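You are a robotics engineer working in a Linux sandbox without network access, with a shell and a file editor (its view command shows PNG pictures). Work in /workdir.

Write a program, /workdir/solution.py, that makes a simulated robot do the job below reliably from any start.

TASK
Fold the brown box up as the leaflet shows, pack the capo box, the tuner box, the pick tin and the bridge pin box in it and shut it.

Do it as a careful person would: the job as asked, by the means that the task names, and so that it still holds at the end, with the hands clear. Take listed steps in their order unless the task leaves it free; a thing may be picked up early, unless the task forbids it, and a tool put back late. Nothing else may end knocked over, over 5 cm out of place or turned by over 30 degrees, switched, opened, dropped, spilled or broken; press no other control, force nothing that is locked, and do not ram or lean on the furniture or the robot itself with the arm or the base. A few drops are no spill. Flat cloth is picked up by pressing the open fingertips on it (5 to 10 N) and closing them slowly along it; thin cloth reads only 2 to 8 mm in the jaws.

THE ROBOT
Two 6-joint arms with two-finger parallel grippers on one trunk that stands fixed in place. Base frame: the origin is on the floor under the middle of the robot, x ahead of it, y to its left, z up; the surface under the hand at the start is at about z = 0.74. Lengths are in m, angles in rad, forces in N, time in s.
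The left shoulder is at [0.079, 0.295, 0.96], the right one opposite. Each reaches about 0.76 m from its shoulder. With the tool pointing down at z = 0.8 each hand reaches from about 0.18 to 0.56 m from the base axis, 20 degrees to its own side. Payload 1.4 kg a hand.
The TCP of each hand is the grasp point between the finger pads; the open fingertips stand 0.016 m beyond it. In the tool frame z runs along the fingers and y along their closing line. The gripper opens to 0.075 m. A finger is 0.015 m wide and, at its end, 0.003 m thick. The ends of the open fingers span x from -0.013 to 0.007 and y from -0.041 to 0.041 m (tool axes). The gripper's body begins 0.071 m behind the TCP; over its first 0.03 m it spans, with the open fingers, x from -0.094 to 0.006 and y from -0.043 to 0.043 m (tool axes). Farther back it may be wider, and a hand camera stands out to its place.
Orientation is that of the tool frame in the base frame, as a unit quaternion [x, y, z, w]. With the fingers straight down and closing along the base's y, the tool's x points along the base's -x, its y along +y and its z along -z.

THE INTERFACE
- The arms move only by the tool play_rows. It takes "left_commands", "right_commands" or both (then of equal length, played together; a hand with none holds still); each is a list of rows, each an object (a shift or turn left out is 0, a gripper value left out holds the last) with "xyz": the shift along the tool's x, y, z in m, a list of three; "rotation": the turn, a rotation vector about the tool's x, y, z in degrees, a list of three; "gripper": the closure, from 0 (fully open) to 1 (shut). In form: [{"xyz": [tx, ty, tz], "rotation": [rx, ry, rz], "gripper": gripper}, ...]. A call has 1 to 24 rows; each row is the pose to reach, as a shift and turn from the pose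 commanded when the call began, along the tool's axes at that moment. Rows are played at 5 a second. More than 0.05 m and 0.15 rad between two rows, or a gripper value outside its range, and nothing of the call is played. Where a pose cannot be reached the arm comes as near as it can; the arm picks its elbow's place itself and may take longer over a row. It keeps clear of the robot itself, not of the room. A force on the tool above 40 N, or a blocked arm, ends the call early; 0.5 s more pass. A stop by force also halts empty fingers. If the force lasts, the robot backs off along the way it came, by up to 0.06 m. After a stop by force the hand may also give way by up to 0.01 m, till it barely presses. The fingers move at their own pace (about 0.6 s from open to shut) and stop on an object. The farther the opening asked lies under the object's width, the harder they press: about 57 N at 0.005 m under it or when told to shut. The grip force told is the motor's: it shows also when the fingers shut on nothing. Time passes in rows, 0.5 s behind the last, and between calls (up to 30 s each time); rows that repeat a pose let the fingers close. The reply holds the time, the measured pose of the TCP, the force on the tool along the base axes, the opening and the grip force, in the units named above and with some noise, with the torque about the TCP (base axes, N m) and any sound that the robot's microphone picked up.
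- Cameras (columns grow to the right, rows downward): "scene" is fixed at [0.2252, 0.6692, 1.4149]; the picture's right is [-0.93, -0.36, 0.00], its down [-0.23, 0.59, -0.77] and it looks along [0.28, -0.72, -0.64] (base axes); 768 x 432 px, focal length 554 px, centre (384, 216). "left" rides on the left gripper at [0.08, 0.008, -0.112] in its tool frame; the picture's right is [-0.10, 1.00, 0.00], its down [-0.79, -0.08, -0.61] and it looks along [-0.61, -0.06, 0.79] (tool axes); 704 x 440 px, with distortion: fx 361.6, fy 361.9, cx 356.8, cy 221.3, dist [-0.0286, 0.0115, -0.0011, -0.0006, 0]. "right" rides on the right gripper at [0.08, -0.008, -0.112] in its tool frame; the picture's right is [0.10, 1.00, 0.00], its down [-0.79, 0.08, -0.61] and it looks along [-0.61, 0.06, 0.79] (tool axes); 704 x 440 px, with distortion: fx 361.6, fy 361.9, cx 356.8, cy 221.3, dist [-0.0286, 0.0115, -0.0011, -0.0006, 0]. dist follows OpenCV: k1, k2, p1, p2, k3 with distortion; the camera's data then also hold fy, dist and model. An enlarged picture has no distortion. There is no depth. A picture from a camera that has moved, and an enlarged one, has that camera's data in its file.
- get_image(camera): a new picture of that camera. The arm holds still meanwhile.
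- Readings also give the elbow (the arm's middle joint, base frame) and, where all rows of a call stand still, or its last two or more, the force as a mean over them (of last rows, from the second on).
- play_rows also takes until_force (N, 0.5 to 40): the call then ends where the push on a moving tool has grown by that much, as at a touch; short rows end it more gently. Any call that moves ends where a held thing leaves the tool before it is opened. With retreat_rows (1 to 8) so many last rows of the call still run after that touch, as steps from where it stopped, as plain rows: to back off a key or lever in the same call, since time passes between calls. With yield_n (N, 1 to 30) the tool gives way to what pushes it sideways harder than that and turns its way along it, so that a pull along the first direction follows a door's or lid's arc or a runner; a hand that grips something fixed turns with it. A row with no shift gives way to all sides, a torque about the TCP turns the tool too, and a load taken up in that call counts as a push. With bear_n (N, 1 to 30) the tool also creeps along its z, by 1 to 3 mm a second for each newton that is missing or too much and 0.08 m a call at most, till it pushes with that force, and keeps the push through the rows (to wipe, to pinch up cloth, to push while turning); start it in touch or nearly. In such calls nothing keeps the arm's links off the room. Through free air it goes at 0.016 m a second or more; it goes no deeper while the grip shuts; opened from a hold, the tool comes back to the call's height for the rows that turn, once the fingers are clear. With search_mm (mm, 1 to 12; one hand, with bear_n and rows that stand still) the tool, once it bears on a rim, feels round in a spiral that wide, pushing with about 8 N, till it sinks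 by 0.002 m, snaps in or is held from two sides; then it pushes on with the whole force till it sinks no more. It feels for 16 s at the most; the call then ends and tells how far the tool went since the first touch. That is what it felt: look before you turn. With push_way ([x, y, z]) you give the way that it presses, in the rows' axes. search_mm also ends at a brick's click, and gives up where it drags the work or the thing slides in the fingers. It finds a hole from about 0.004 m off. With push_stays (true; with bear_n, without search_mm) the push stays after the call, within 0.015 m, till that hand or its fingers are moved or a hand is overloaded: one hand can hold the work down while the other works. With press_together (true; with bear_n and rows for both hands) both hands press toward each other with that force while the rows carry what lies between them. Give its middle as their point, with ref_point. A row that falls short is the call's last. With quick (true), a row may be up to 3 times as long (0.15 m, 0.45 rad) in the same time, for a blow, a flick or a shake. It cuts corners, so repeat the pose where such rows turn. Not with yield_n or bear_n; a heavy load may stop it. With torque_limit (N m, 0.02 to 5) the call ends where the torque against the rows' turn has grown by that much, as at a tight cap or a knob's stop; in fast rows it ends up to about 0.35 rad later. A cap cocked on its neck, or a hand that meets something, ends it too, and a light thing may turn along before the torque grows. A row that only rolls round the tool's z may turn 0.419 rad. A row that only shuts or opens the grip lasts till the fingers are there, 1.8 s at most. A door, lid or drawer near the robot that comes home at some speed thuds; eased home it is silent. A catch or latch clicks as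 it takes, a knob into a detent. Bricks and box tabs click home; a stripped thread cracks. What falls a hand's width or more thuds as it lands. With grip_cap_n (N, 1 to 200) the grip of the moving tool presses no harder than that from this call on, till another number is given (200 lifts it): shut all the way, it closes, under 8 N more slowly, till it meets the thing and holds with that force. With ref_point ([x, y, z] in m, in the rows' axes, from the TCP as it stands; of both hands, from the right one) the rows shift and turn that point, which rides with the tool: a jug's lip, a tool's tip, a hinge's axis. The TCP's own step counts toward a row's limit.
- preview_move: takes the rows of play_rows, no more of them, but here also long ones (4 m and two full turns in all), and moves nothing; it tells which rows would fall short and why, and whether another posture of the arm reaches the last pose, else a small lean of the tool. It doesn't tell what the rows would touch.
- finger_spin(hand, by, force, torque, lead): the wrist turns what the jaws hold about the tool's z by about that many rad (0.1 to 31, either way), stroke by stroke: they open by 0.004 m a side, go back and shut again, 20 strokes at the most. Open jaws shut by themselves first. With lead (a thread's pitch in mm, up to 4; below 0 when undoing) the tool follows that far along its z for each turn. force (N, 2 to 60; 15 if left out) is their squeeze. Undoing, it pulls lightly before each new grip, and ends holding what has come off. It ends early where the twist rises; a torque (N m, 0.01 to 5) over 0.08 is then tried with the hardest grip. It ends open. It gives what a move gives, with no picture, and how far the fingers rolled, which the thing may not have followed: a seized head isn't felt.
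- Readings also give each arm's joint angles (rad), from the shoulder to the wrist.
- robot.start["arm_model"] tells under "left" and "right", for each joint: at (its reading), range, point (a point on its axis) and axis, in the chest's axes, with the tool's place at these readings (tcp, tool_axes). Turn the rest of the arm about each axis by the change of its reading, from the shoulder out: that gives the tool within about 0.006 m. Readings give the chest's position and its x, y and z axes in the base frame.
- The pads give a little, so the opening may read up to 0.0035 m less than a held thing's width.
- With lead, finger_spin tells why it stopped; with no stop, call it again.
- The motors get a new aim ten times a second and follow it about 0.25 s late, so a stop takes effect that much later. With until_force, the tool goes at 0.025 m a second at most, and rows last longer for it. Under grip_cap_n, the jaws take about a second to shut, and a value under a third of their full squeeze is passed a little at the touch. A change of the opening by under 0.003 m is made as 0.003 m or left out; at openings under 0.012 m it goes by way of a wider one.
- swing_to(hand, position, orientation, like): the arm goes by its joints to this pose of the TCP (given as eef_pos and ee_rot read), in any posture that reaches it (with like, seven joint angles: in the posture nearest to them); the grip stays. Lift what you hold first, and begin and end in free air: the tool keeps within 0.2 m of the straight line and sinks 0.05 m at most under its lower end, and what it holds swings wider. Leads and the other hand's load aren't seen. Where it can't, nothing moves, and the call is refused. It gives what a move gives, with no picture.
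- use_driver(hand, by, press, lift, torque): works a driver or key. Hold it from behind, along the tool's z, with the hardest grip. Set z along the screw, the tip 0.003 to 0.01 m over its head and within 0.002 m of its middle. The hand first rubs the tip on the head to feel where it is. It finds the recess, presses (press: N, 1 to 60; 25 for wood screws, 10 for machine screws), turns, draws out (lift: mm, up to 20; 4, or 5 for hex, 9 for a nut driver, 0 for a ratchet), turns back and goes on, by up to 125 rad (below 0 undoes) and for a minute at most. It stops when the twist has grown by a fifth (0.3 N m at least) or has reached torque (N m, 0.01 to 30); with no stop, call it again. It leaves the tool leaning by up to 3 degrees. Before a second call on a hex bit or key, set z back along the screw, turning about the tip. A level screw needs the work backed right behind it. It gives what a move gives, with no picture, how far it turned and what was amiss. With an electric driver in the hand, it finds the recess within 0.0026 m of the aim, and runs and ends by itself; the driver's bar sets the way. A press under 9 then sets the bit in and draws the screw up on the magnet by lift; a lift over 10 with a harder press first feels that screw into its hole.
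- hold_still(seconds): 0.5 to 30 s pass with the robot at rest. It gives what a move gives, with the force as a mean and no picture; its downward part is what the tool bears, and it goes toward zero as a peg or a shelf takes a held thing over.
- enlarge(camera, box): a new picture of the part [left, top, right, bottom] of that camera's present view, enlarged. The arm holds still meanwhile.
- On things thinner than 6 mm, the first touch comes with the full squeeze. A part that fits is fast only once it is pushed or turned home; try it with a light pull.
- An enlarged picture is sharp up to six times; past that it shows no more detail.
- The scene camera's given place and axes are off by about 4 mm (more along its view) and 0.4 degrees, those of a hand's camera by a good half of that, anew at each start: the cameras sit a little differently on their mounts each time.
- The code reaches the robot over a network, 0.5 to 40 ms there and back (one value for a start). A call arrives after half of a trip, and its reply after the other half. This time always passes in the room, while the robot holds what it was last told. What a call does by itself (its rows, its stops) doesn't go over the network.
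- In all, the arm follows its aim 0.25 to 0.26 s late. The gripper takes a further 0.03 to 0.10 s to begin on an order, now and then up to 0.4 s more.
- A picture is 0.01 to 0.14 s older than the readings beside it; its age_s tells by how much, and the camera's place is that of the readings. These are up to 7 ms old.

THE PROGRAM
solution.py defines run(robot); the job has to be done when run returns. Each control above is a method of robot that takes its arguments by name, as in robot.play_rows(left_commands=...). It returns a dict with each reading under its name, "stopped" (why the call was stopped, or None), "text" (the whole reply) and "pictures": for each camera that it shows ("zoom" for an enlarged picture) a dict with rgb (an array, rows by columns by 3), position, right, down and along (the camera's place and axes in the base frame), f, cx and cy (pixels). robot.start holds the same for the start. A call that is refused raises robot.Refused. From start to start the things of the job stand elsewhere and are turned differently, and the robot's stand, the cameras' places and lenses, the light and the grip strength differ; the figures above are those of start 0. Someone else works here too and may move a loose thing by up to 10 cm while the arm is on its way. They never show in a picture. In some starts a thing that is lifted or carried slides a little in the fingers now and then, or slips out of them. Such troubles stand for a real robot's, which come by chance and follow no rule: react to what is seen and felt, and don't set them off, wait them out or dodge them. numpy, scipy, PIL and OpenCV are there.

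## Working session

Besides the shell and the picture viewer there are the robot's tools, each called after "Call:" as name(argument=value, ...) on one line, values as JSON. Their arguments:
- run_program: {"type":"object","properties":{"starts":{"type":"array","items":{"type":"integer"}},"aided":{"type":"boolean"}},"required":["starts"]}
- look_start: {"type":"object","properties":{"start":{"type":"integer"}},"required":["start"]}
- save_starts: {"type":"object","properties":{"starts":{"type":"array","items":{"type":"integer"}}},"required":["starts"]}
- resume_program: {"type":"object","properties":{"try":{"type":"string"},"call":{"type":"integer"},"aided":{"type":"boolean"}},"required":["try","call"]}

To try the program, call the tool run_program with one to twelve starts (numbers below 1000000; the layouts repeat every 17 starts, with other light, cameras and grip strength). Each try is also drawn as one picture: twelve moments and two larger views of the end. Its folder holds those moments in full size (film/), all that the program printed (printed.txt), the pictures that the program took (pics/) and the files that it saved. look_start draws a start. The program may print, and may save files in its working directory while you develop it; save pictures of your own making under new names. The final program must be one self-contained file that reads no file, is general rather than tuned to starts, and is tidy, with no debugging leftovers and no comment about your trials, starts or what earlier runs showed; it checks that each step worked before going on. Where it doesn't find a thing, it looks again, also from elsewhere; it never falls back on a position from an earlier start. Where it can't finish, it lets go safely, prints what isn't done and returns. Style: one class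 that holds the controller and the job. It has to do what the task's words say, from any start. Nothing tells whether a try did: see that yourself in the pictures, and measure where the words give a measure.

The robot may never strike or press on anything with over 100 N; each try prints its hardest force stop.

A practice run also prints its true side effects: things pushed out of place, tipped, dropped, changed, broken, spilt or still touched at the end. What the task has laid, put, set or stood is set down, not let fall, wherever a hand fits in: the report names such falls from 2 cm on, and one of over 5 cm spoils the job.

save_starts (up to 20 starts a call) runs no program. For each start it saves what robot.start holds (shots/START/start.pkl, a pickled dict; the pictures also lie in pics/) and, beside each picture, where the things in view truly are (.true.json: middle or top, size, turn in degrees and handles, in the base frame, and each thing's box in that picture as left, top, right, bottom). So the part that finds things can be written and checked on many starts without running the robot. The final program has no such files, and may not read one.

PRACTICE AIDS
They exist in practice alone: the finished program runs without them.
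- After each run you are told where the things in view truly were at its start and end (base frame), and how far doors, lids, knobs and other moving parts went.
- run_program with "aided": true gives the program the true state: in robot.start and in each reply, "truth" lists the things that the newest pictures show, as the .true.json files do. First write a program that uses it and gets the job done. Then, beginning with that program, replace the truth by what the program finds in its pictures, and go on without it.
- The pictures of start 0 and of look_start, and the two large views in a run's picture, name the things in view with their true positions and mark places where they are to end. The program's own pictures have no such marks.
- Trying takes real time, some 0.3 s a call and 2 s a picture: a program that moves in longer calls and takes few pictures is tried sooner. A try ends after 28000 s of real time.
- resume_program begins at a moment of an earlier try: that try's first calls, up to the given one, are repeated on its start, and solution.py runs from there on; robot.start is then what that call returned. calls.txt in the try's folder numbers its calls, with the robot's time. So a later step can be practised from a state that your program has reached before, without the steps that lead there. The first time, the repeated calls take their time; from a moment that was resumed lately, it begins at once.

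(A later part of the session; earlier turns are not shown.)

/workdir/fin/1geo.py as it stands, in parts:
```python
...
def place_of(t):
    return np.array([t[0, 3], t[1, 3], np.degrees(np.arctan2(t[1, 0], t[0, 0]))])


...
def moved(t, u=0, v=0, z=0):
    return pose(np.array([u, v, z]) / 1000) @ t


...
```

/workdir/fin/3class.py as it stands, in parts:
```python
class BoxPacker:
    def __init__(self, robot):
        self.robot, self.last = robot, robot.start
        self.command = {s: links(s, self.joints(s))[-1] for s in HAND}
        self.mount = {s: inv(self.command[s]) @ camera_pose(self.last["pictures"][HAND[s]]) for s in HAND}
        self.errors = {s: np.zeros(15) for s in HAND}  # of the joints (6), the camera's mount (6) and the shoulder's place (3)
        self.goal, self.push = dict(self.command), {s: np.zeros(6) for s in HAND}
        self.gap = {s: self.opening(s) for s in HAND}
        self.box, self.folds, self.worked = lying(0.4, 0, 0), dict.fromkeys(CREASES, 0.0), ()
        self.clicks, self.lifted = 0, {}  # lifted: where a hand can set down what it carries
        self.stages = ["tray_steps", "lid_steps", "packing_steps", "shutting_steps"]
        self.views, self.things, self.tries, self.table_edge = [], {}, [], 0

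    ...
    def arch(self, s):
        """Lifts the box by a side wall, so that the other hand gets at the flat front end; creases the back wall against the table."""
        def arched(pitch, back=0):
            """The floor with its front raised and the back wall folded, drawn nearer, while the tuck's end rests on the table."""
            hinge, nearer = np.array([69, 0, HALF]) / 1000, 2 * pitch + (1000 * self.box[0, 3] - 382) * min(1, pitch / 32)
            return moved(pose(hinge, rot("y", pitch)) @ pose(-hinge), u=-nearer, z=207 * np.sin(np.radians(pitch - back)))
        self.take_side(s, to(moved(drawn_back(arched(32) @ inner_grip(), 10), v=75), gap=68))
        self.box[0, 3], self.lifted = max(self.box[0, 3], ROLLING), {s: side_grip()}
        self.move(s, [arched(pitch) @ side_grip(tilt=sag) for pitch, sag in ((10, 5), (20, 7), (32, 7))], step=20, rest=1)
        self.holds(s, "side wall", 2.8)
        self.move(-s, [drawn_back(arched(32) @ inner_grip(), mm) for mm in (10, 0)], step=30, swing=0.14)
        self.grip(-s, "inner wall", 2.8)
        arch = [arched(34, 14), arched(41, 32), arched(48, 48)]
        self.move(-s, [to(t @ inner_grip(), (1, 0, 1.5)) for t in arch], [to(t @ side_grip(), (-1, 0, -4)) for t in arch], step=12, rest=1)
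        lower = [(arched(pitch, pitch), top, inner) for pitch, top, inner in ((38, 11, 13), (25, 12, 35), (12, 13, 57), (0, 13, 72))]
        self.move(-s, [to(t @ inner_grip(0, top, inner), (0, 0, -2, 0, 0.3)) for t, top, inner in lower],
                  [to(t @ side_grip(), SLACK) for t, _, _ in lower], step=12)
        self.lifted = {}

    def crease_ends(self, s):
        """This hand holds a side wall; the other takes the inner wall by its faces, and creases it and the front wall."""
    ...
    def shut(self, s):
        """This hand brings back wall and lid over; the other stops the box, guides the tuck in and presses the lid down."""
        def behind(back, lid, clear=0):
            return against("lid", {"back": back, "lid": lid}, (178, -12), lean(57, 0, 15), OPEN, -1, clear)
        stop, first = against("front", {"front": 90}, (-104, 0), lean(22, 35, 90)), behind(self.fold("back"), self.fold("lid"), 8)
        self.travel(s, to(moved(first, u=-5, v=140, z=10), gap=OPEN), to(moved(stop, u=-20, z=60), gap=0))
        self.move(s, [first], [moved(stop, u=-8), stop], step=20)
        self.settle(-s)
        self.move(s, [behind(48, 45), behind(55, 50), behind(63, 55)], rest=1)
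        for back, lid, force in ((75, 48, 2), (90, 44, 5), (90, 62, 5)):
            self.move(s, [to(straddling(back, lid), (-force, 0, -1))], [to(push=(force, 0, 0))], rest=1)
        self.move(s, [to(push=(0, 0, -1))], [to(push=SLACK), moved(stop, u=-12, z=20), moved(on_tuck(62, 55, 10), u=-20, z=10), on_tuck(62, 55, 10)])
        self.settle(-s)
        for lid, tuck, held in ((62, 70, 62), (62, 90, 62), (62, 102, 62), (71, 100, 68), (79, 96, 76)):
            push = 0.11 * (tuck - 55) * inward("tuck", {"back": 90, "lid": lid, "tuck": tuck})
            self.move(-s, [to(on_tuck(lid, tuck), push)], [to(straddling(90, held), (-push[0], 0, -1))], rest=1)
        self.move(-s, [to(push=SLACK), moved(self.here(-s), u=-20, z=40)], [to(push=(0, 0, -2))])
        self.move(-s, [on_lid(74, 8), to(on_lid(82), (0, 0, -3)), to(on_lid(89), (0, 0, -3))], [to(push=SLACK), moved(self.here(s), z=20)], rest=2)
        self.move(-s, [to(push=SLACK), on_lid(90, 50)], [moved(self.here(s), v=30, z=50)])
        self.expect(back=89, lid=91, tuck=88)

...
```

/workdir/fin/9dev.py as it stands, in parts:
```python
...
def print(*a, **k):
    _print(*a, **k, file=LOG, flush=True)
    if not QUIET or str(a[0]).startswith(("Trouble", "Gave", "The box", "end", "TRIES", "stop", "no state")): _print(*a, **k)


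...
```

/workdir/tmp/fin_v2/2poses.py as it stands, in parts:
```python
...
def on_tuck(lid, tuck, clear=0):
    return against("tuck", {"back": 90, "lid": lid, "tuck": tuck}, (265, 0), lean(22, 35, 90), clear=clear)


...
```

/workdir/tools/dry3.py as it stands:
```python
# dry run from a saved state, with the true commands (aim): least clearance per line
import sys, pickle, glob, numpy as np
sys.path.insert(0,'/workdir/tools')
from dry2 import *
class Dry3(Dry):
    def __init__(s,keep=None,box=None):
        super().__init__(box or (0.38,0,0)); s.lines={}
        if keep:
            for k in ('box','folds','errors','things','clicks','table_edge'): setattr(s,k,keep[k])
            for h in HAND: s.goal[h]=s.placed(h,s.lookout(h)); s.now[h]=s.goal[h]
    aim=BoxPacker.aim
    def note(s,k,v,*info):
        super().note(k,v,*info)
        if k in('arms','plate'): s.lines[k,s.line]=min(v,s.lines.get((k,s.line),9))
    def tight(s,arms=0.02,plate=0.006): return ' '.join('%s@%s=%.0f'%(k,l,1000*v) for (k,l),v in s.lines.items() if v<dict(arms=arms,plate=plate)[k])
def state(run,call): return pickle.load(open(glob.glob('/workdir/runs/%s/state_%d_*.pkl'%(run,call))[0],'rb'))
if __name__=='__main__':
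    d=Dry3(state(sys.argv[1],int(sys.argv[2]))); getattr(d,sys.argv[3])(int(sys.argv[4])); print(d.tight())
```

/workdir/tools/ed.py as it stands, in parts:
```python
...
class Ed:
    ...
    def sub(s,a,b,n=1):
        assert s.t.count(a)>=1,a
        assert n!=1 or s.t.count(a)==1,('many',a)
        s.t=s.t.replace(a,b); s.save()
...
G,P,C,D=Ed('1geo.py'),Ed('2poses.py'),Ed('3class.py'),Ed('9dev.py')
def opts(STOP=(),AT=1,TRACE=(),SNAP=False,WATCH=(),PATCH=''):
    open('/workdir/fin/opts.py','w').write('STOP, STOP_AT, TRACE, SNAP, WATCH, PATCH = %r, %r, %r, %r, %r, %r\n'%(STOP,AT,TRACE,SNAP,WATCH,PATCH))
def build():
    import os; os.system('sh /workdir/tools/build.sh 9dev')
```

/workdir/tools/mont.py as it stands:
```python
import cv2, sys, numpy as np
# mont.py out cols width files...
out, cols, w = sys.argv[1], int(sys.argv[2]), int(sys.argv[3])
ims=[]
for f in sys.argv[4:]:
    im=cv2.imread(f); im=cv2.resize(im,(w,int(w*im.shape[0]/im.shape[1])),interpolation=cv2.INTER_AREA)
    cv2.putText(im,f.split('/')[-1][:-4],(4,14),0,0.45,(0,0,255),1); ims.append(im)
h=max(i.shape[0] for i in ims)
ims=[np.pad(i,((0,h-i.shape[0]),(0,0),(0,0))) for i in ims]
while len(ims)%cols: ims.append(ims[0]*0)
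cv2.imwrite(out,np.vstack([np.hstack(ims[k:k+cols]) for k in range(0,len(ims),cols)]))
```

Call:
resume_program(try="110_start30", call=119, aided=true)

```text
start 30: the program ran to its end; ended at 274 s after 19 calls; force stops 0; side effects: none; picture: runs/112_start30/film.png
truly, at the start (base frame, m): brown box middle [0.42, -0.018, 0.741], turned -93.0 degrees; capo box middle [0.454, 0.197, 0.749], turned -116.0 degrees; brown box inside top [0.422, -0.018, 0.743], turned -93.0 degrees; tuner box middle [0.366, -0.22, 0.749], turned -70.0 degrees; pick tin middle [0.272, 0.278, 0.748], turned -90.0 degrees; bridge pin box middle [0.573, -0.241, 0.748], turned 158.0 degrees; brown box left front ear middle [0.332, 0.097, 0.741], turned to -0.0 degrees (shut 90.0, open 0.0); brown box right front ear middle [0.32, -0.121, 0.741], turned to -0.0 degrees (shut 90.0, open 0.0); brown box right side middle [0.414, -0.127, 0.741], turned to 0.0 degrees (shut 90.0, open 0.0); brown box left side middle [0.427, 0.091, 0.741], turned to 0.0 degrees (shut 90.0, open 0.0); brown box wall top middle [0.303, -0.011, 0.741], turned to -0.0 degrees (shut 90.0, open 0.0); brown box front wall middle [0.329, -0.012, 0.741], turned to -0.0 degrees (shut 90.0, open 0.0); brown box inner wall middle [0.277, -0.009, 0.741], turned to 0.0 degrees (shut 90.0, open 0.0); brown box right back ear middle [0.505, -0.132, 0.741], turned to 0.0 degrees (shut 90.0, open 0.0); power plug middle [0.41, -0.341, 0.746], turned -90.0 degrees; brown box left back ear middle [0.518, 0.086, 0.741], turned to 0.0 degrees (shut 90.0, open 0.0)
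truly, at the end (base frame, m): brown box middle [0.411, -0.014, 0.741], turned -94.0 degrees; capo box middle [0.454, 0.197, 0.749], turned -116.0 degrees; brown box inside top [0.413, -0.014, 0.743], turned -94.0 degrees; tuner box middle [0.366, -0.22, 0.749], turned -70.0 degrees; pick tin middle [0.272, 0.278, 0.748], turned -90.0 degrees; bridge pin box middle [0.573, -0.241, 0.748], turned 158.0 degrees; brown box left side middle [0.417, 0.073, 0.764], turned to 88.1 degrees (shut 90.0, open 0.0); brown box left front ear middle [0.346, 0.049, 0.765], turned to 83.9 degrees (shut 90.0, open 0.0); brown box right side middle [0.406, -0.101, 0.764], turned to 88.2 degrees (shut 90.0, open 0.0); brown box right front ear middle [0.338, -0.069, 0.765], turned to 81.9 degrees (shut 90.0, open 0.0); brown box inner wall middle [0.298, -0.007, 0.789], turned to 59.7 degrees (shut 90.0, open 0.0); brown box left back ear middle [0.482, 0.043, 0.765], turned to 86.9 degrees (shut 90.0, open 0.0); brown box right back ear middle [0.474, -0.08, 0.765], turned to 86.6 degrees (shut 90.0, open 0.0); brown box wall top middle [0.3, -0.007, 0.766], turned to 1.4 degrees (shut 90.0, open 0.0); brown box front wall middle [0.323, -0.009, 0.753], turned to 29.6 degrees (shut 90.0, open 0.0); power plug middle [0.41, -0.341, 0.746], turned -90.0 degrees
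truly, parts that move: brown box left front ear turns from 90 (shut) to 0 (open) degrees: -0 at the start, -0 to 87.8 on the way, 83.9 at the end; brown box right front ear turns from 90 (shut) to 0 (open) degrees: -0 at the start, -0 to 87.9 on the way, 81.9 at the end; brown box right side turns from 90 (shut) to 0 (open) degrees: 0 at the start, 0 to 92 on the way, 88.2 at the end; brown box left side turns from 90 (shut) to 0 (open) degrees: 0 at the start, 0 to 92 on the way, 88.1 at the end; brown box wall top turns from 90 (shut) to 0 (open) degrees: -0 at the start, -1.1 to 7.7 on the way, 1.4 at the end; brown box front wall turns from 90 (shut) to 0 (open) degrees: -0 at the start, -3.8 to 70.5 on the way, 29.6 at the end; brown box inner wall turns from 90 (shut) to 0 (open) degrees: 0 at the start, -1.2 to 117.1 on the way, 59.7 at the end; brown box right back ear turns from 90 (shut) to 0 (open) degrees: 0 at the start, 0 to 87.4 on the way, 86.6 at the end
119_233.60.pkl
  look[119] t=236 box 408 -18 -4 off -6 1 0 Lside=97(92) Rside=97(92) Lfear=88(84) Rfear=81 Lbear=87 Rbear=85(87)
== creasing the ends -1
  travel:749 c123 t=240 box 414 -19 z741 yaw -4 tilt 0 Rside=92 Lside=92
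         l tip [-208.  124.  227.] err [-0. -0. -1.] gap 67.9 | r tip [14. 90. 85.] err [-3.  2.  1.] gap 40.3
  take_side:1017 c124 t=241 box 414 -19 z741 yaw -4 tilt 0 Rside=92 Lside=92
         l tip [-207.  125.  229.] err [ 1. -0.  1.] gap 67.9 | r tip [34. 89. 24.] err [-6.  2.  0.] gap 40.3
  arch:1028 c126 t=245 box 332 -12 z875 yaw -1 tilt 31 Rside=76 back=2
         l tip [-208.  124.  228.] err [ 0. -0.  1.] gap 67.9 | r tip [-32.  88. 145.] err [ 2. -2. -0.] gap 2.1
stop-info {'right side': array([  8., -88.,  25.]), 'inner wall': array([-134.,    1.,  -11.])}
  arch:1030 c127 t=246 box 331 -12 z876 yaw -1 tilt 31 Rside=76 back=2
         l tip [-201.   51.  219.] err [-1.  5. -4.] gap 67.9 | r tip [-33.  88. 145.] err [ 1. -1.  0.] gap 2.1
  arch:1033 c129 t=250 box 319 -9 z793 yaw -5 tilt 46 Rside=90 front=2 back=46
         l tip [-191.   46.  162.] err [3. 0. 4.] gap 2.3 | r tip [-51.  82.  40.] err [ 5. -4.  3.] gap 2.1
  arch:1035 c130 t=254 box 406 -13 z743 yaw -3 tilt 1 Rside=88 inner=81 top=8 front=-4 back=16 Lside=91
         l tip [-130.   45.   27.] err [-7. -1.  3.] gap 2.3 | r tip [32. 80. 25.] err [-8. -6.  2.] gap 2.1
  crease_ends:1050 c131 t=258 box 406 -13 z742 yaw -3 tilt 1 Rside=88 inner=117 front=-3 top=6 Lside=91 back=16
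         l tip [-115.   46.   21.] err [-5. -0.  0.] gap 2.3 | r tip [31. 81. 23.] err [-9. -6. -0.] gap 2.1
  crease_ends:1051 c133 t=264 box 411 -13 z743 yaw -4 tilt 1 Rside=88 inner=50 top=2 front=70 Lside=88 back=16
         l tip [-72.  49.  72.] err [3. 3. 4.] gap 2.3 | r tip [34. 81. 23.] err [-6. -6. -0.] gap 2.1
  crease_ends:1054 c134 t=268 box 411 -14 z742 yaw -4 tilt 0 Rside=88 inner=60 back=16 front=30 Lside=88
         l tip [-109.   63.   95.] err [-0. -2. -2.] gap 40.3 | r tip [34. 82. 23.] err [-6. -5. -0.] gap 2.1
  crease_ends:1055 c135 t=271 box 411 -14 z741 yaw -4 tilt 0 Rside=88 inner=60 back=16 Lside=88 front=30
         l tip [-110.   94.  124.] err [-1. -1. -3.] gap 40.3 | r tip [21. 85. 85.] err [ 4. -3.  1.] gap 40.0
  look[135] t=274 box 406 -13 -3 off -5 1 1 front=28(30) top=12(1) inner=55(60) back=12 Lside=94(88) Rside=94(88)
stop before the front wall
end c138 t=274 box 411 -14 z741 yaw -4 tilt 0 Lside=88 Rside=88 inner=60 front=30
TRIES {} troubles ()
```

```bash
cd /workdir; python3 - <<'E'
import sys; sys.path.insert(0,'/workdir/tools')
from ed import *
C.sub("((10, 5), (20, 7), (32, 7))","((10, 7), (20, 10), (32, 11))")
opts({'shutting':2},1,('shutting',),True,('back','lid','tuck'))
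build()
E
python3 - <<'E'
import sys; sys.path.insert(0,'/workdir/tools')
from dry3 import *
for run,c,s in (('110_start30',119,-1),('110_start32',118,-1),('110_start25',138,1)):
    d=Dry3(state(run,c)); d.crease_ends(s); print(d.tight(0.02,0.02), d.w['reach'])
E
```

```text
plate@arch:1035=17 (np.float64(0.20344236407307204), 'crease_ends:1051', 1, array([ 0.58,  0.94,  1.15,  1.24,  0.99, -0.99]))
plate@arch:1035=11 (np.float64(0.1875834303472601), 'arch:1033', -1, array([0.4 , 1.11, 1.12, 1.34, 1.42, 0.29]))
plate@arch:1035=11 (np.float64(0.16978907154202832), 'arch:1033', 1, array([0.4 , 1.13, 1.09, 1.36, 1.41, 0.32]))
```

Call:
resume_program(try="110_start25", call=408, aided=true)

```text
start 25: the program ran to its end; ended at 716 s after 41 calls; force stops 0; side effects: none; picture: runs/113_start25/film.png
truly, at the start (base frame, m): brown box middle [0.301, 0.048, 0.741], turned -100.0 degrees; capo box middle [0.296, 0.251, 0.749], turned 150.0 degrees; brown box inside top [0.302, 0.048, 0.743], turned -100.0 degrees; tuner box middle [0.324, -0.208, 0.749], turned -77.0 degrees; pick tin middle [0.354, 0.349, 0.748], turned 167.0 degrees; bridge pin box middle [0.409, -0.165, 0.748], turned 94.0 degrees; brown box left side middle [0.32, 0.156, 0.741], turned to 0.0 degrees (shut 90.0, open 0.0); brown box left back ear middle [0.41, 0.139, 0.741], turned to 0.0 degrees (shut 90.0, open 0.0); brown box right side middle [0.281, -0.059, 0.741], turned to 0.0 degrees (shut 90.0, open 0.0); brown box left front ear middle [0.228, 0.172, 0.741], turned to -0.0 degrees (shut 90.0, open 0.0); brown box right back ear middle [0.371, -0.075, 0.741], turned to 0.0 degrees (shut 90.0, open 0.0); brown box back wall middle [0.391, 0.032, 0.741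], turned to -0.0 degrees (shut 90.0, open 0.0); brown box left lid wing middle [0.497, 0.113, 0.741], turned to 0.0 degrees (shut 90.0, open 0.0); brown box right front ear middle [0.189, -0.042, 0.741], turned to -0.0 degrees (shut 90.0, open 0.0); brown box right lid wing middle [0.461, -0.081, 0.741], turned to 0.0 degrees (shut 90.0, open 0.0); brown box front wall middle [0.211, 0.065, 0.741], turned to -0.0 degrees (shut 90.0, open 0.0)
truly, at the end (base frame, m): brown box middle [0.385, 0.03, 0.741], turned -92.0 degrees; brown box left lid wing middle [0.393, 0.112, 0.769], turned to 88.9 degrees (shut 90.0, open 0.0); brown box left side middle [0.388, 0.116, 0.764], turned to 89.2 degrees (shut 90.0, open 0.0); brown box right lid wing middle [0.386, -0.053, 0.769], turned to 89.3 degrees (shut 90.0, open 0.0); brown box right side middle [0.381, -0.057, 0.764], turned to 89.2 degrees (shut 90.0, open 0.0); brown box left front ear middle [0.321, 0.09, 0.764], turned to 89.6 degrees (shut 90.0, open 0.0); brown box right front ear middle [0.317, -0.026, 0.764], turned to 89.6 degrees (shut 90.0, open 0.0); brown box wall top middle [0.319, 0.032, 0.787], turned to 83.3 degrees (shut 90.0, open 0.0); brown box lid middle [0.392, 0.029, 0.786], turned to 93.3 degrees (shut 90.0, open 0.0); brown box lid flap middle [0.327, 0.032, 0.767], turned to 86.2 degrees (shut 90.0, open 0.0); brown box inner wall middle [0.323, 0.032, 0.765], turned to 95.7 degrees (shut 90.0, open 0.0); brown box front wall middle [0.316, 0.032, 0.764], turned to 89.4 degrees (shut 90.0, open 0.0); brown box back wall middle [0.455, 0.027, 0.764], turned to 87.2 degrees (shut 90.0, open 0.0); power plug middle [0.36, -0.291, 0.746], turned -90.0 degrees; power plug middle [0.36,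 -0.333, 0.746], turned -90.0 degrees; power lead middle [0.252, -0.312, 0.743]
truly, parts that move: brown box left side turns from 90 (shut) to 0 (open) degrees: 0 at the start, 0 to 160 on the way, 89.2 at the end; brown box left back ear turns from 90 (shut) to 0 (open) degrees: 0 at the start, -75.2 to 168 on the way, 89.5 at the end; brown box right side turns from 90 (shut) to 0 (open) degrees: 0 at the start, 0 to 160 on the way, 89.2 at the end; brown box left front ear turns from 90 (shut) to 0 (open) degrees: -0 at the start, -75.3 to 161 on the way, 89.6 at the end; brown box right back ear turns from 90 (shut) to 0 (open) degrees: 0 at the start, -72.4 to 168.4 on the way, 89.4 at the end; brown box back wall turns from 90 (shut) to 0 (open) degrees: -0 at the start, -0.5 to 90.5 on the way, 87.2 at the end; brown box left lid wing turns from 90 (shut) to 0 (open) degrees: 0 at the start, 0 to 159.9 on the way, 88.9 at the end; brown box right front ear turns from 90 (shut) to 0 (open) degrees: -0 at the start, -75.9 to 157.1 on the way, 89.6 at the end
.  7. 75.] err [10. -1.  5.] gap 74.9
  shut:1222 c420 t=693 box 387 31 z741 yaw -1 tilt 0 lid=55 back=73
         l tip [-74.   1.  35.] err [ 0.  1. -1.] gap 0.0 | r tip [ 73. -21.  69.] err [ 0. -2.  5.] gap 74.9
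  shut:1222 c422 t=694 box 387 31 z742 yaw -1 tilt 0 lid=53 back=90 tuck=49
         l tip [-73.   2.  35.] err [ 1.  2. -1.] gap 0.0 | r tip [ 52. -20.  66.] err [-3. -2.  1.] gap 74.9
  shut:1222 c424 t=696 box 386 30 z742 yaw -1 tilt 0 lid=55 back=90 tuck=49
         l tip [-74.   2.  35.] err [ 0.  2. -1.] gap 0.0 | r tip [ 44. -17.  62.] err [-3. -3.  2.] gap 75.0
  shut:1223 c426 t=699 box 386 30 z741 yaw -1 tilt 0 tuck=50 lid=64 back=85
         l tip [-75.   2. 104.] err [-4.  2. -3.] gap 0.0 | r tip [ 48. -17.  59.] err [ 1. -3. -0.] gap 75.0
  shut:1227 c431 t=702 box 386 30 z741 yaw -1 tilt 0 tuck=63 lid=69 back=84
         l tip [-69.   1.  89.] err [-6.  1. -2.] gap 0.0 | r tip [ 48. -16.  59.] err [ 1. -2. -1.] gap 75.0
  shut:1227 c433 t=703 box 386 30 z741 yaw -2 tilt 0 tuck=82 lid=69 back=84
         l tip [-62.   1.  84.] err [-4.  1. -2.] gap 0.0 | r tip [ 49. -15.  60.] err [ 2. -1. -0.] gap 75.0
  shut:1227 c435 t=704 box 386 30 z741 yaw -2 tilt 0 tuck=96 lid=68 back=84
         l tip [-53.   1.  85.] err [1. 1. 2.] gap 0.0 | r tip [ 48. -16.  59.] err [ 1. -1. -0.] gap 75.0
  shut:1227 c437 t=706 box 386 30 z741 yaw -2 tilt 0 tuck=106 lid=74 back=85
         l tip [-54.   1.  69.] err [5. 1. 5.] gap 0.0 | r tip [ 45. -14.  58.] err [ 0. -1.  1.] gap 75.0
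  shut:1227 c439 t=707 box 386 30 z741 yaw -2 tilt 0 tuck=108 lid=80 back=87
         l tip [-57.  -1.  52.] err [ 4. -1.  6.] gap 0.0 | r tip [ 40. -12.  56.] err [-1. -2.  2.] gap 75.0
  shut:1228 c441 t=709 box 386 30 z741 yaw -2 tilt 0 lid=81 back=86 tuck=92
         l tip [-79.  -5.  87.] err [ 2. -5.  1.] gap 0.0 | r tip [ 41. -12.  53.] err [-0. -1. -0.] gap 74.9
  shut:1229 c443 t=711 box 385 30 z741 yaw -2 tilt 0 tuck=86 lid=93 back=87
         l tip [-47.   4.  50.] err [-4.  4. -3.] gap 0.0 | r tip [ 42. -11.  70.] err [ 2. -1. -3.] gap 74.9
  shut:1230 c445 t=713 box 385 30 z741 yaw -2 tilt 0 lid=93 tuck=86 back=87
         l tip [-41.  -1.  99.] err [ 2. -1. -2.] gap 0.0 | r tip [ 39.  16. 119.] err [-2. -3. -4.] gap 74.9
  look[446] t=716 box 383 36 -2 off -2 6 0 top=64(83) back=90 lid=91(93) tuck=88 Lwing=95(89) Rwing=95(89)
The box is folded, packed and shut.
end c449 t=716 box 385 30 z741 yaw -2 tilt 0 lid=93
TRIES {'drawing the blank out': 3} troubles ()
```

```bash
cd /workdir; head -12 runs/113_start25/log.txt | cut -c1-160; ls runs/110_start25/film; python3 - <<'E'
import sys; sys.path.insert(0,'/workdir/tools')
from dry3 import *
for c in (305,408,436):
    k=state('110_start25',c); print(c,place_of(k['box']).round(3),{a[0]+str(a[1]):round(b) for a,b in k['folds'].items() if a[0] in 'back lid tuck wing'},[(t['name'][10:],t['now']) for t in k['last']['truth'] if 'now' in t and t['name'][10:] in('lid','back wall','lid flap')])
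E
sed -n '408,437p' runs/110_start25/calls.txt | tr '\n' ';'; r=runs/113_start25; python3 tools/mont.py tmp/m.png 2 700 $(ls $r/pics/*zoom*.png | sed -n '1,4p')
```

```text
state 110_start25/state_408_678.10.pkl
  look[408] t=681 box 385 36 -0 off -2 6 1 top=64(84)
== shutting the lid -1
  travel:749 c412 t=684 box 387 30 z741 yaw -1 tilt 0 lid=43
         l tip [-94.  -0.  97.] err [-0. -0.  0.] gap 0.0 | r tip [153. 148.  64.] err [ 0. -0. -0.] gap 74.9
  shut:1218 c413 t=687 box 387 30 z741 yaw -1 tilt 0 lid=43 back=35 tuck=49
         l tip [-78.   2.  35.] err [-5.  2. -2.] gap 0.0 | r tip [154.   2.  59.] err [-4. -6.  4.] gap 74.9
  shut:1220 c418 t=692 box 387 31 z741 yaw -1 tilt 0 lid=58 back=56 tuck=49
         l tip [-74.   1.  35.] err [ 0.  1. -1.] gap 0.0 | r tip [86.  7. 75.] err [10. -1.  5.] gap 74.9
  shut:1222 c420 t=693 box 387 31 z741 yaw -1 tilt 0 lid=55 back=73
         l tip [-74.   1.  35.] err [ 0.  1. -1.] gap 0.0 | r tip [ 73. -21.  69.] err [ 0. -2.  5.] gap 74.9
  shut:1222 c422 t=694 box 387 31 z742 yaw -1 tilt 0 lid=53 back=90 tuck=49
00_0s.png
01_36s.png
02_64s.png
03_100s.png
04_126s.png
05_184s.png
06_233s.png
07_324s.png
08_402s.png
09_556s.png
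10_653s.png
11_755s.png
305 [0.384 0.03  0.478] {'back0': 39, 'lid0': 41, 'tuck0': 51, 'wing1': 95, 'wing-1': 95} [('back wall', 36.6), ('lid', 42.9)]
408 [0.385 0.037 0.034] {'back0': 38, 'lid0': 41, 'tuck0': 52, 'wing1': 96, 'wing-1': 96} [('lid flap', 49.4), ('lid', 42.9)]
436 [ 0.385  0.037 -0.176] {'back0': 89, 'lid0': 91, 'tuck0': 88, 'wing1': 96, 'wing-1': 96} [('lid flap', 50.3), ('lid', 59.8), ('back wall', 74.3)]
408 678.2 s get_image;409 681.1 s play_rows;410 681.1 s get_image;411 681.2 s get_image;412 684.4 s play_rows;413 686.9 s play_rows;414 687.6 s play_rows;415 688.4 s play_rows;416 689.1 s play_rows;417 689.8 s play_rows;418 690.6 s play_rows;419 693.5 s play_rows;420 694.7 s play_rows;421 695.8 s play_rows;422 697.2 s play_rows;423 700.1 s play_rows;424 701.0 s play_rows;425 701.7 s play_rows;426 702.4 s play_rows;427 703.2 s play_rows;428 703.9 s play_rows;429 705.1 s play_rows;430 706.2 s play_rows;431 707.2 s play_rows;432 708.3 s play_rows;433 709.5 s play_rows;434 711.2 s play_rows;435 713.6 s play_rows;436 715.8 s play_rows;437 718.4 s play_rows;
```

View /workdir/tmp/m.png

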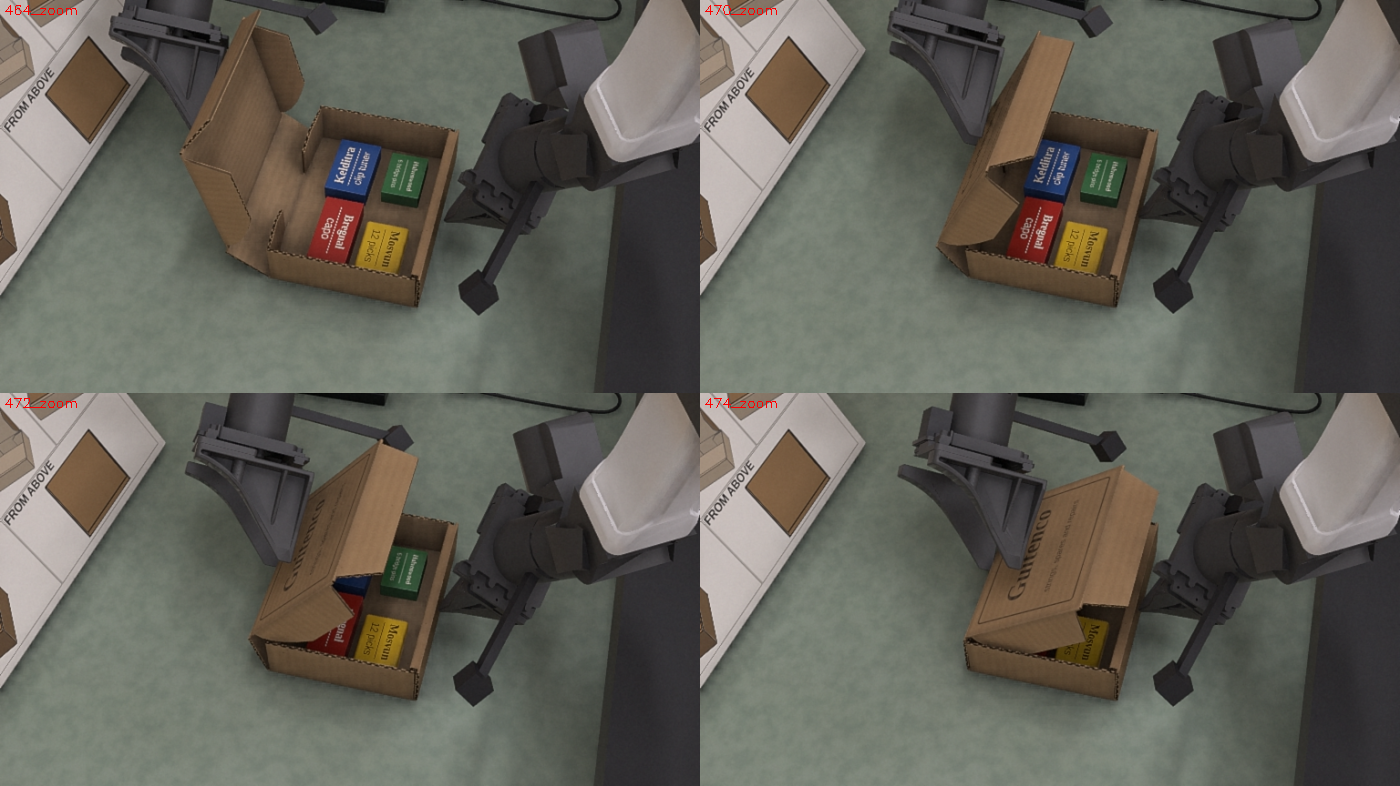

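Call:
resume_program(try="110_start25", call=422, aided=true)

```text
start 25: the program ran to its end; ended at 697 s after 4 calls; force stops 0; side effects: spares box front is still touched; spares box back is still touched; spares box lid is still touched; picture: runs/114_start25/film.png
truly, at the start (base frame, m): brown box middle [0.301, 0.048, 0.741], turned -100.0 degrees; capo box middle [0.296, 0.251, 0.749], turned 150.0 degrees; brown box inside top [0.302, 0.048, 0.743], turned -100.0 degrees; tuner box middle [0.324, -0.208, 0.749], turned -77.0 degrees; pick tin middle [0.354, 0.349, 0.748], turned 167.0 degrees; bridge pin box middle [0.409, -0.165, 0.748], turned 94.0 degrees; brown box left side middle [0.32, 0.156, 0.741], turned to 0.0 degrees (shut 90.0, open 0.0); brown box left back ear middle [0.41, 0.139, 0.741], turned to 0.0 degrees (shut 90.0, open 0.0); brown box right side middle [0.281, -0.059, 0.741], turned to 0.0 degrees (shut 90.0, open 0.0); brown box left front ear middle [0.228, 0.172, 0.741], turned to -0.0 degrees (shut 90.0, open 0.0); brown box right back ear middle [0.371, -0.075, 0.741], turned to 0.0 degrees (shut 90.0, open 0.0); brown box back wall middle [0.391, 0.032, 0.741], turned to -0.0 degrees (shut 90.0, open 0.0); brown box left lid wing middle [0.497, 0.113, 0.741], turned to 0.0 degrees (shut 90.0, open 0.0); brown box right front ear middle [0.189, -0.042, 0.741], turned to -0.0 degrees (shut 90.0, open 0.0); brown box right lid wing middle [0.461, -0.081, 0.741], turned to 0.0 degrees (shut 90.0, open 0.0); brown box front wall middle [0.211, 0.065, 0.741], turned to -0.0 degrees (shut 90.0, open 0.0)
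truly, at the end (base frame, m): brown box middle [0.387, 0.031, 0.741], turned -91.0 degrees; capo box middle [0.407, 0.066, 0.752], turned 89.0 degrees; brown box inside top [0.389, 0.031, 0.743], turned -91.0 degrees; tuner box middle [0.408, -0.011, 0.752], turned -92.0 degrees; pick tin middle [0.361, 0.074, 0.751], turned 90.0 degrees; bridge pin box middle [0.358, -0.013, 0.751], turned 90.0 degrees; brown box wall top middle [0.322, 0.032, 0.787], turned to 83.7 degrees (shut 90.0, open 0.0); brown box front wall middle [0.318, 0.032, 0.764], turned to 90.3 degrees (shut 90.0, open 0.0); brown box inner wall middle [0.325, 0.031, 0.765], turned to 95.4 degrees (shut 90.0, open 0.0); brown box lid middle [0.402, 0.03, 0.822], turned to 55.7 degrees (shut 90.0, open 0.0); brown box back wall middle [0.456, 0.03, 0.764], turned to 90.6 degrees (shut 90.0, open 0.0); brown box lid flap middle [0.332, 0.031, 0.853], turned to 49.4 degrees (shut 90.0, open 0.0); brown box right back ear middle [0.451, -0.032, 0.764], turned to 90.7 degrees (shut 90.0, open 0.0); brown box left lid wing middle [0.392, 0.113, 0.81], turned to 88.9 degrees (shut 90.0, open 0.0); brown box right lid wing middle [0.389, -0.051, 0.81], turned to 89.9 degrees (shut 90.0, open 0.0); brown box left side middle [0.388, 0.118, 0.764], turned to 88.8 degrees (shut 90.0, open 0.0)
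truly, parts that move: brown box left side turns from 90 (shut) to 0 (open) degrees: 0 at the start, 0 to 88.8 on the way, 88.8 at the end; brown box left back ear turns from 90 (shut) to 0 (open) degrees: 0 at the start, 0 to 90.8 on the way, 90.7 at the end; brown box right side turns from 90 (shut) to 0 (open) degrees: 0 at the start, 0 to 89 on the way, 89 at the end; brown box left front ear turns from 90 (shut) to 0 (open) degrees: -0 at the start, -0 to 90.7 on the way, 90.7 at the end; brown box right back ear turns from 90 (shut) to 0 (open) degrees: 0 at the start, 0 to 90.8 on the way, 90.7 at the end; brown box back wall turns from 90 (shut) to 0 (open) degrees: -0 at the start, -0 to 90.6 on the way, 90.6 at the end; brown box left lid wing turns from 90 (shut) to 0 (open) degrees: 0 at the start, 0 to 88.9 on the way, 88.9 at the end; brown box right front ear turns from 90 (shut) to 0 (open) degrees: -0 at the start, -0 to 89.8 on the way, 89.8 at the end
no state for time: 697.2
left_eef_pos: [0.3004, 0.0358, 0.7906]
left_ee_rot: [0.685, 0.635, 0.058, 0.352]
left_force: [-2.6, 0.1, -1.5]
left_torque: [0.0, 0.08, -0.05]
left_finger_gap: 0.0
left_gripper_force: 9.5
left_joint angles: [1.021, 0.34, 0.0, 2.539, -0.436, 1.808, -0.712]
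left_elbow: [0.1171, 0.2079, 1.2092]
right_eef_pos: [0.4357, 0.04, 0.8117]
right_ee_rot: [-0.362, 0.8, 0.439, 0.192]
right_force: [6.4, -0.9, 0.7]
right_torque: [0.0, -0.12, -0.05]
right_finger_gap: 0.075
right_gripper_force: 1.0
right_joint angles: [0.492, 0.831, 0.0, 1.611, 0.08, 0.73, -0.072]
right_elbow: [0.249, -0.198, 1.138]
left joints allow a turn about the tool's z of: [1.222, -1.571]
right joints allow a turn about the tool's z of: [2.094, -1.92]
chest position: [0.0, -0.0002, 0.9601]
chest axes: [[1.0, 0.0, 0.0], [0.0, 1.0, 0.0], [0.0, 0.0, 1.0]]
```

Call:
resume_program(try="110_start25", call=431, aided=true)

```text
start 25: the program ran to its end; ended at 707 s after 4 calls; force stops 0; side effects: spares box back is still touched; spares box lid is still touched; spares box flap is still touched; picture: runs/115_start25/film.png
truly, at the start (base frame, m): brown box middle [0.301, 0.048, 0.741], turned -100.0 degrees; capo box middle [0.296, 0.251, 0.749], turned 150.0 degrees; brown box inside top [0.302, 0.048, 0.743], turned -100.0 degrees; tuner box middle [0.324, -0.208, 0.749], turned -77.0 degrees; pick tin middle [0.354, 0.349, 0.748], turned 167.0 degrees; bridge pin box middle [0.409, -0.165, 0.748], turned 94.0 degrees; brown box left side middle [0.32, 0.156, 0.741], turned to 0.0 degrees (shut 90.0, open 0.0); brown box left back ear middle [0.41, 0.139, 0.741], turned to 0.0 degrees (shut 90.0, open 0.0); brown box right side middle [0.281, -0.059, 0.741], turned to 0.0 degrees (shut 90.0, open 0.0); brown box left front ear middle [0.228, 0.172, 0.741], turned to -0.0 degrees (shut 90.0, open 0.0); brown box right back ear middle [0.371, -0.075, 0.741], turned to 0.0 degrees (shut 90.0, open 0.0); brown box back wall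 middle [0.391, 0.032, 0.741], turned to -0.0 degrees (shut 90.0, open 0.0); brown box left lid wing middle [0.497, 0.113, 0.741], turned to 0.0 degrees (shut 90.0, open 0.0); brown box right front ear middle [0.189, -0.042, 0.741], turned to -0.0 degrees (shut 90.0, open 0.0); brown box right lid wing middle [0.461, -0.081, 0.741], turned to 0.0 degrees (shut 90.0, open 0.0); brown box front wall middle [0.211, 0.065, 0.741], turned to -0.0 degrees (shut 90.0, open 0.0)
truly, at the end (base frame, m): brown box middle [0.385, 0.031, 0.741], turned -92.0 degrees; capo box middle [0.405, 0.066, 0.752], turned 88.0 degrees; brown box inside top [0.386, 0.031, 0.743], turned -92.0 degrees; tuner box middle [0.405, -0.011, 0.752], turned -93.0 degrees; pick tin middle [0.36, 0.075, 0.751], turned 88.0 degrees; bridge pin box middle [0.355, -0.012, 0.751], turned 88.0 degrees; brown box lid flap middle [0.339, 0.033, 0.845], turned to 73.3 degrees (shut 90.0, open 0.0); brown box lid middle [0.406, 0.031, 0.822], turned to 64.2 degrees (shut 90.0, open 0.0); brown box wall top middle [0.319, 0.033, 0.787], turned to 83.6 degrees (shut 90.0, open 0.0); brown box back wall middle [0.457, 0.029, 0.764], turned to 82.3 degrees (shut 90.0, open 0.0); brown box inner wall middle [0.322, 0.033, 0.765], turned to 95.5 degrees (shut 90.0, open 0.0); brown box front wall middle [0.315, 0.033, 0.764], turned to 89.4 degrees (shut 90.0, open 0.0); brown box right back ear middle [0.449, -0.032, 0.764], turned to 88.9 degrees (shut 90.0, open 0.0); brown box left lid wing middle [0.397, 0.113, 0.809], turned to 88.9 degrees (shut 90.0, open 0.0); brown box right lid wing middle [0.392, -0.051, 0.809], turned to 89.9 degrees (shut 90.0, open 0.0); brown box left side middle [0.387, 0.118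, 0.764], turned to 88.8 degrees (shut 90.0, open 0.0)
truly, parts that move: brown box left side turns from 90 (shut) to 0 (open) degrees: 0 at the start, 0 to 88.8 on the way, 88.8 at the end; brown box left back ear turns from 90 (shut) to 0 (open) degrees: 0 at the start, 0 to 0 on the way, 0 at the end; brown box right side turns from 90 (shut) to 0 (open) degrees: 0 at the start, 0 to 0 on the way, 0 at the end; brown box left front ear turns from 90 (shut) to 0 (open) degrees: -0 at the start, -0 to -0 on the way, -0 at the end; brown box right back ear turns from 90 (shut) to 0 (open) degrees: 0 at the start, 0 to 90.8 on the way, 88.9 at the end; brown box back wall turns from 90 (shut) to 0 (open) degrees: -0 at the start, -0 to 90.6 on the way, 82.3 at the end; brown box left lid wing turns from 90 (shut) to 0 (open) degrees: 0 at the start, 0 to 88.9 on the way, 88.9 at the end; brown box right front ear turns from 90 (shut) to 0 (open) degrees: -0 at the start, -0 to -0 on the way, -0 at the end
no state for time: 707.2
left_eef_pos: [0.3168, 0.0395, 0.833]
left_ee_rot: [0.686, 0.64, 0.06, 0.341]
left_force: [-5.4, 0.9, -0.5]
left_torque: [0.03, 0.0, 0.06]
left_finger_gap: 0.0
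left_gripper_force: 9.5
left_joint angles: [0.967, 0.192, 0.0, 2.452, -0.183, 1.778, -0.747]
left_elbow: [0.1001, 0.2419, 1.2192]
right_eef_pos: [0.4389, 0.0395, 0.8118]
right_ee_rot: [-0.364, 0.8, 0.434, 0.2]
right_force: [8.1, 0.5, 0.6]
right_torque: [0.12, 0.08, -0.09]
right_finger_gap: 0.075
right_gripper_force: 1.0
right_joint angles: [0.49, 0.829, 0.0, 1.613, 0.07, 0.74, -0.079]
right_elbow: [0.249, -0.199, 1.138]
left joints allow a turn about the tool's z of: [1.222, -2.967]
right joints allow a turn about the tool's z of: [2.094, -1.92]
chest position: [0.0, -0.0002, 0.9601]
chest axes: [[1.0, 0.0, 0.0], [0.0, 1.0, 0.0], [0.0, 0.0, 1.0]]
```

```bash
cd /workdir; python3 tools/mont.py tmp/m.png 2 700 runs/114_start25/pics/*zoom.png runs/115_start25/pics/*zoom.png $(ls runs/115_start25/pics/*left.png | tail -1) $(ls runs/115_start25/pics/*right.png | tail -1)
```

```text
(no output)
```

View /workdir/tmp/m.png

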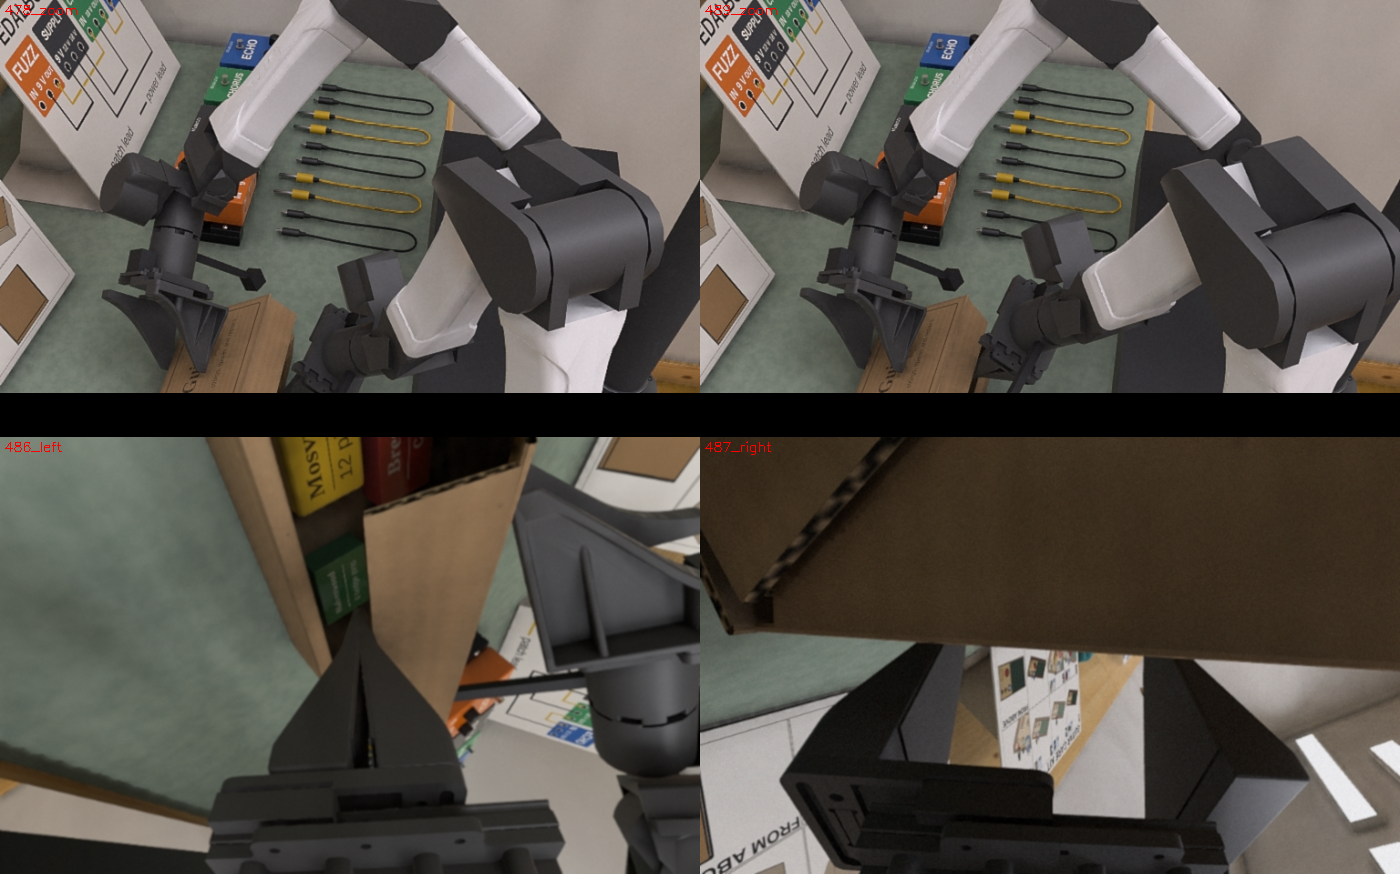

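```bash
cd /workdir; python3 - <<'E'
import sys; sys.path.insert(0,'/workdir/tools')
from ed import *
C.sub("moved(on_tuck(62, 55, 10), u=-20, z=10), on_tuck(62, 55, 10)])","moved(on_tuck(57, 49, 10), u=-25, z=5), on_tuck(57, 49, 10)])")
C.sub("in ((62, 70, 62), (62, 90, 62),","in ((60, 55, 62), (62, 72, 62), (62, 90, 62),")
P.sub('"tuck": tuck}, (265, 0)','"tuck": tuck}, (264, 0)')
opts({'shutting':2},1,('shutting',),False,('back','lid','tuck'))
build()
E
python3 - <<'E'
import sys; sys.path.insert(0,'/workdir/tools')
from dry3 import *
for run,c,s in (('110_start25',408,-1),('110_start32',477,1)):
    d=Dry3(state(run,c)); d.shut(s); print(d.tight(0.03,0.02), d.w['reach'])
E
```

```text
plate@shut:1218=17 arms@shut:1227=15 (np.float64(-0.004741507415439439), 'shut:1218', -1, array([0.34, 1.34, 0.65, 0.67, 0.67, 0.25]))
plate@shut:1223=19 arms@shut:1227=15 arms@shut:1230=29 (np.float64(-0.019200212550938844), 'shut:1218', 1, array([0.32, 1.37, 0.6 , 0.73, 0.68, 0.32]))
```

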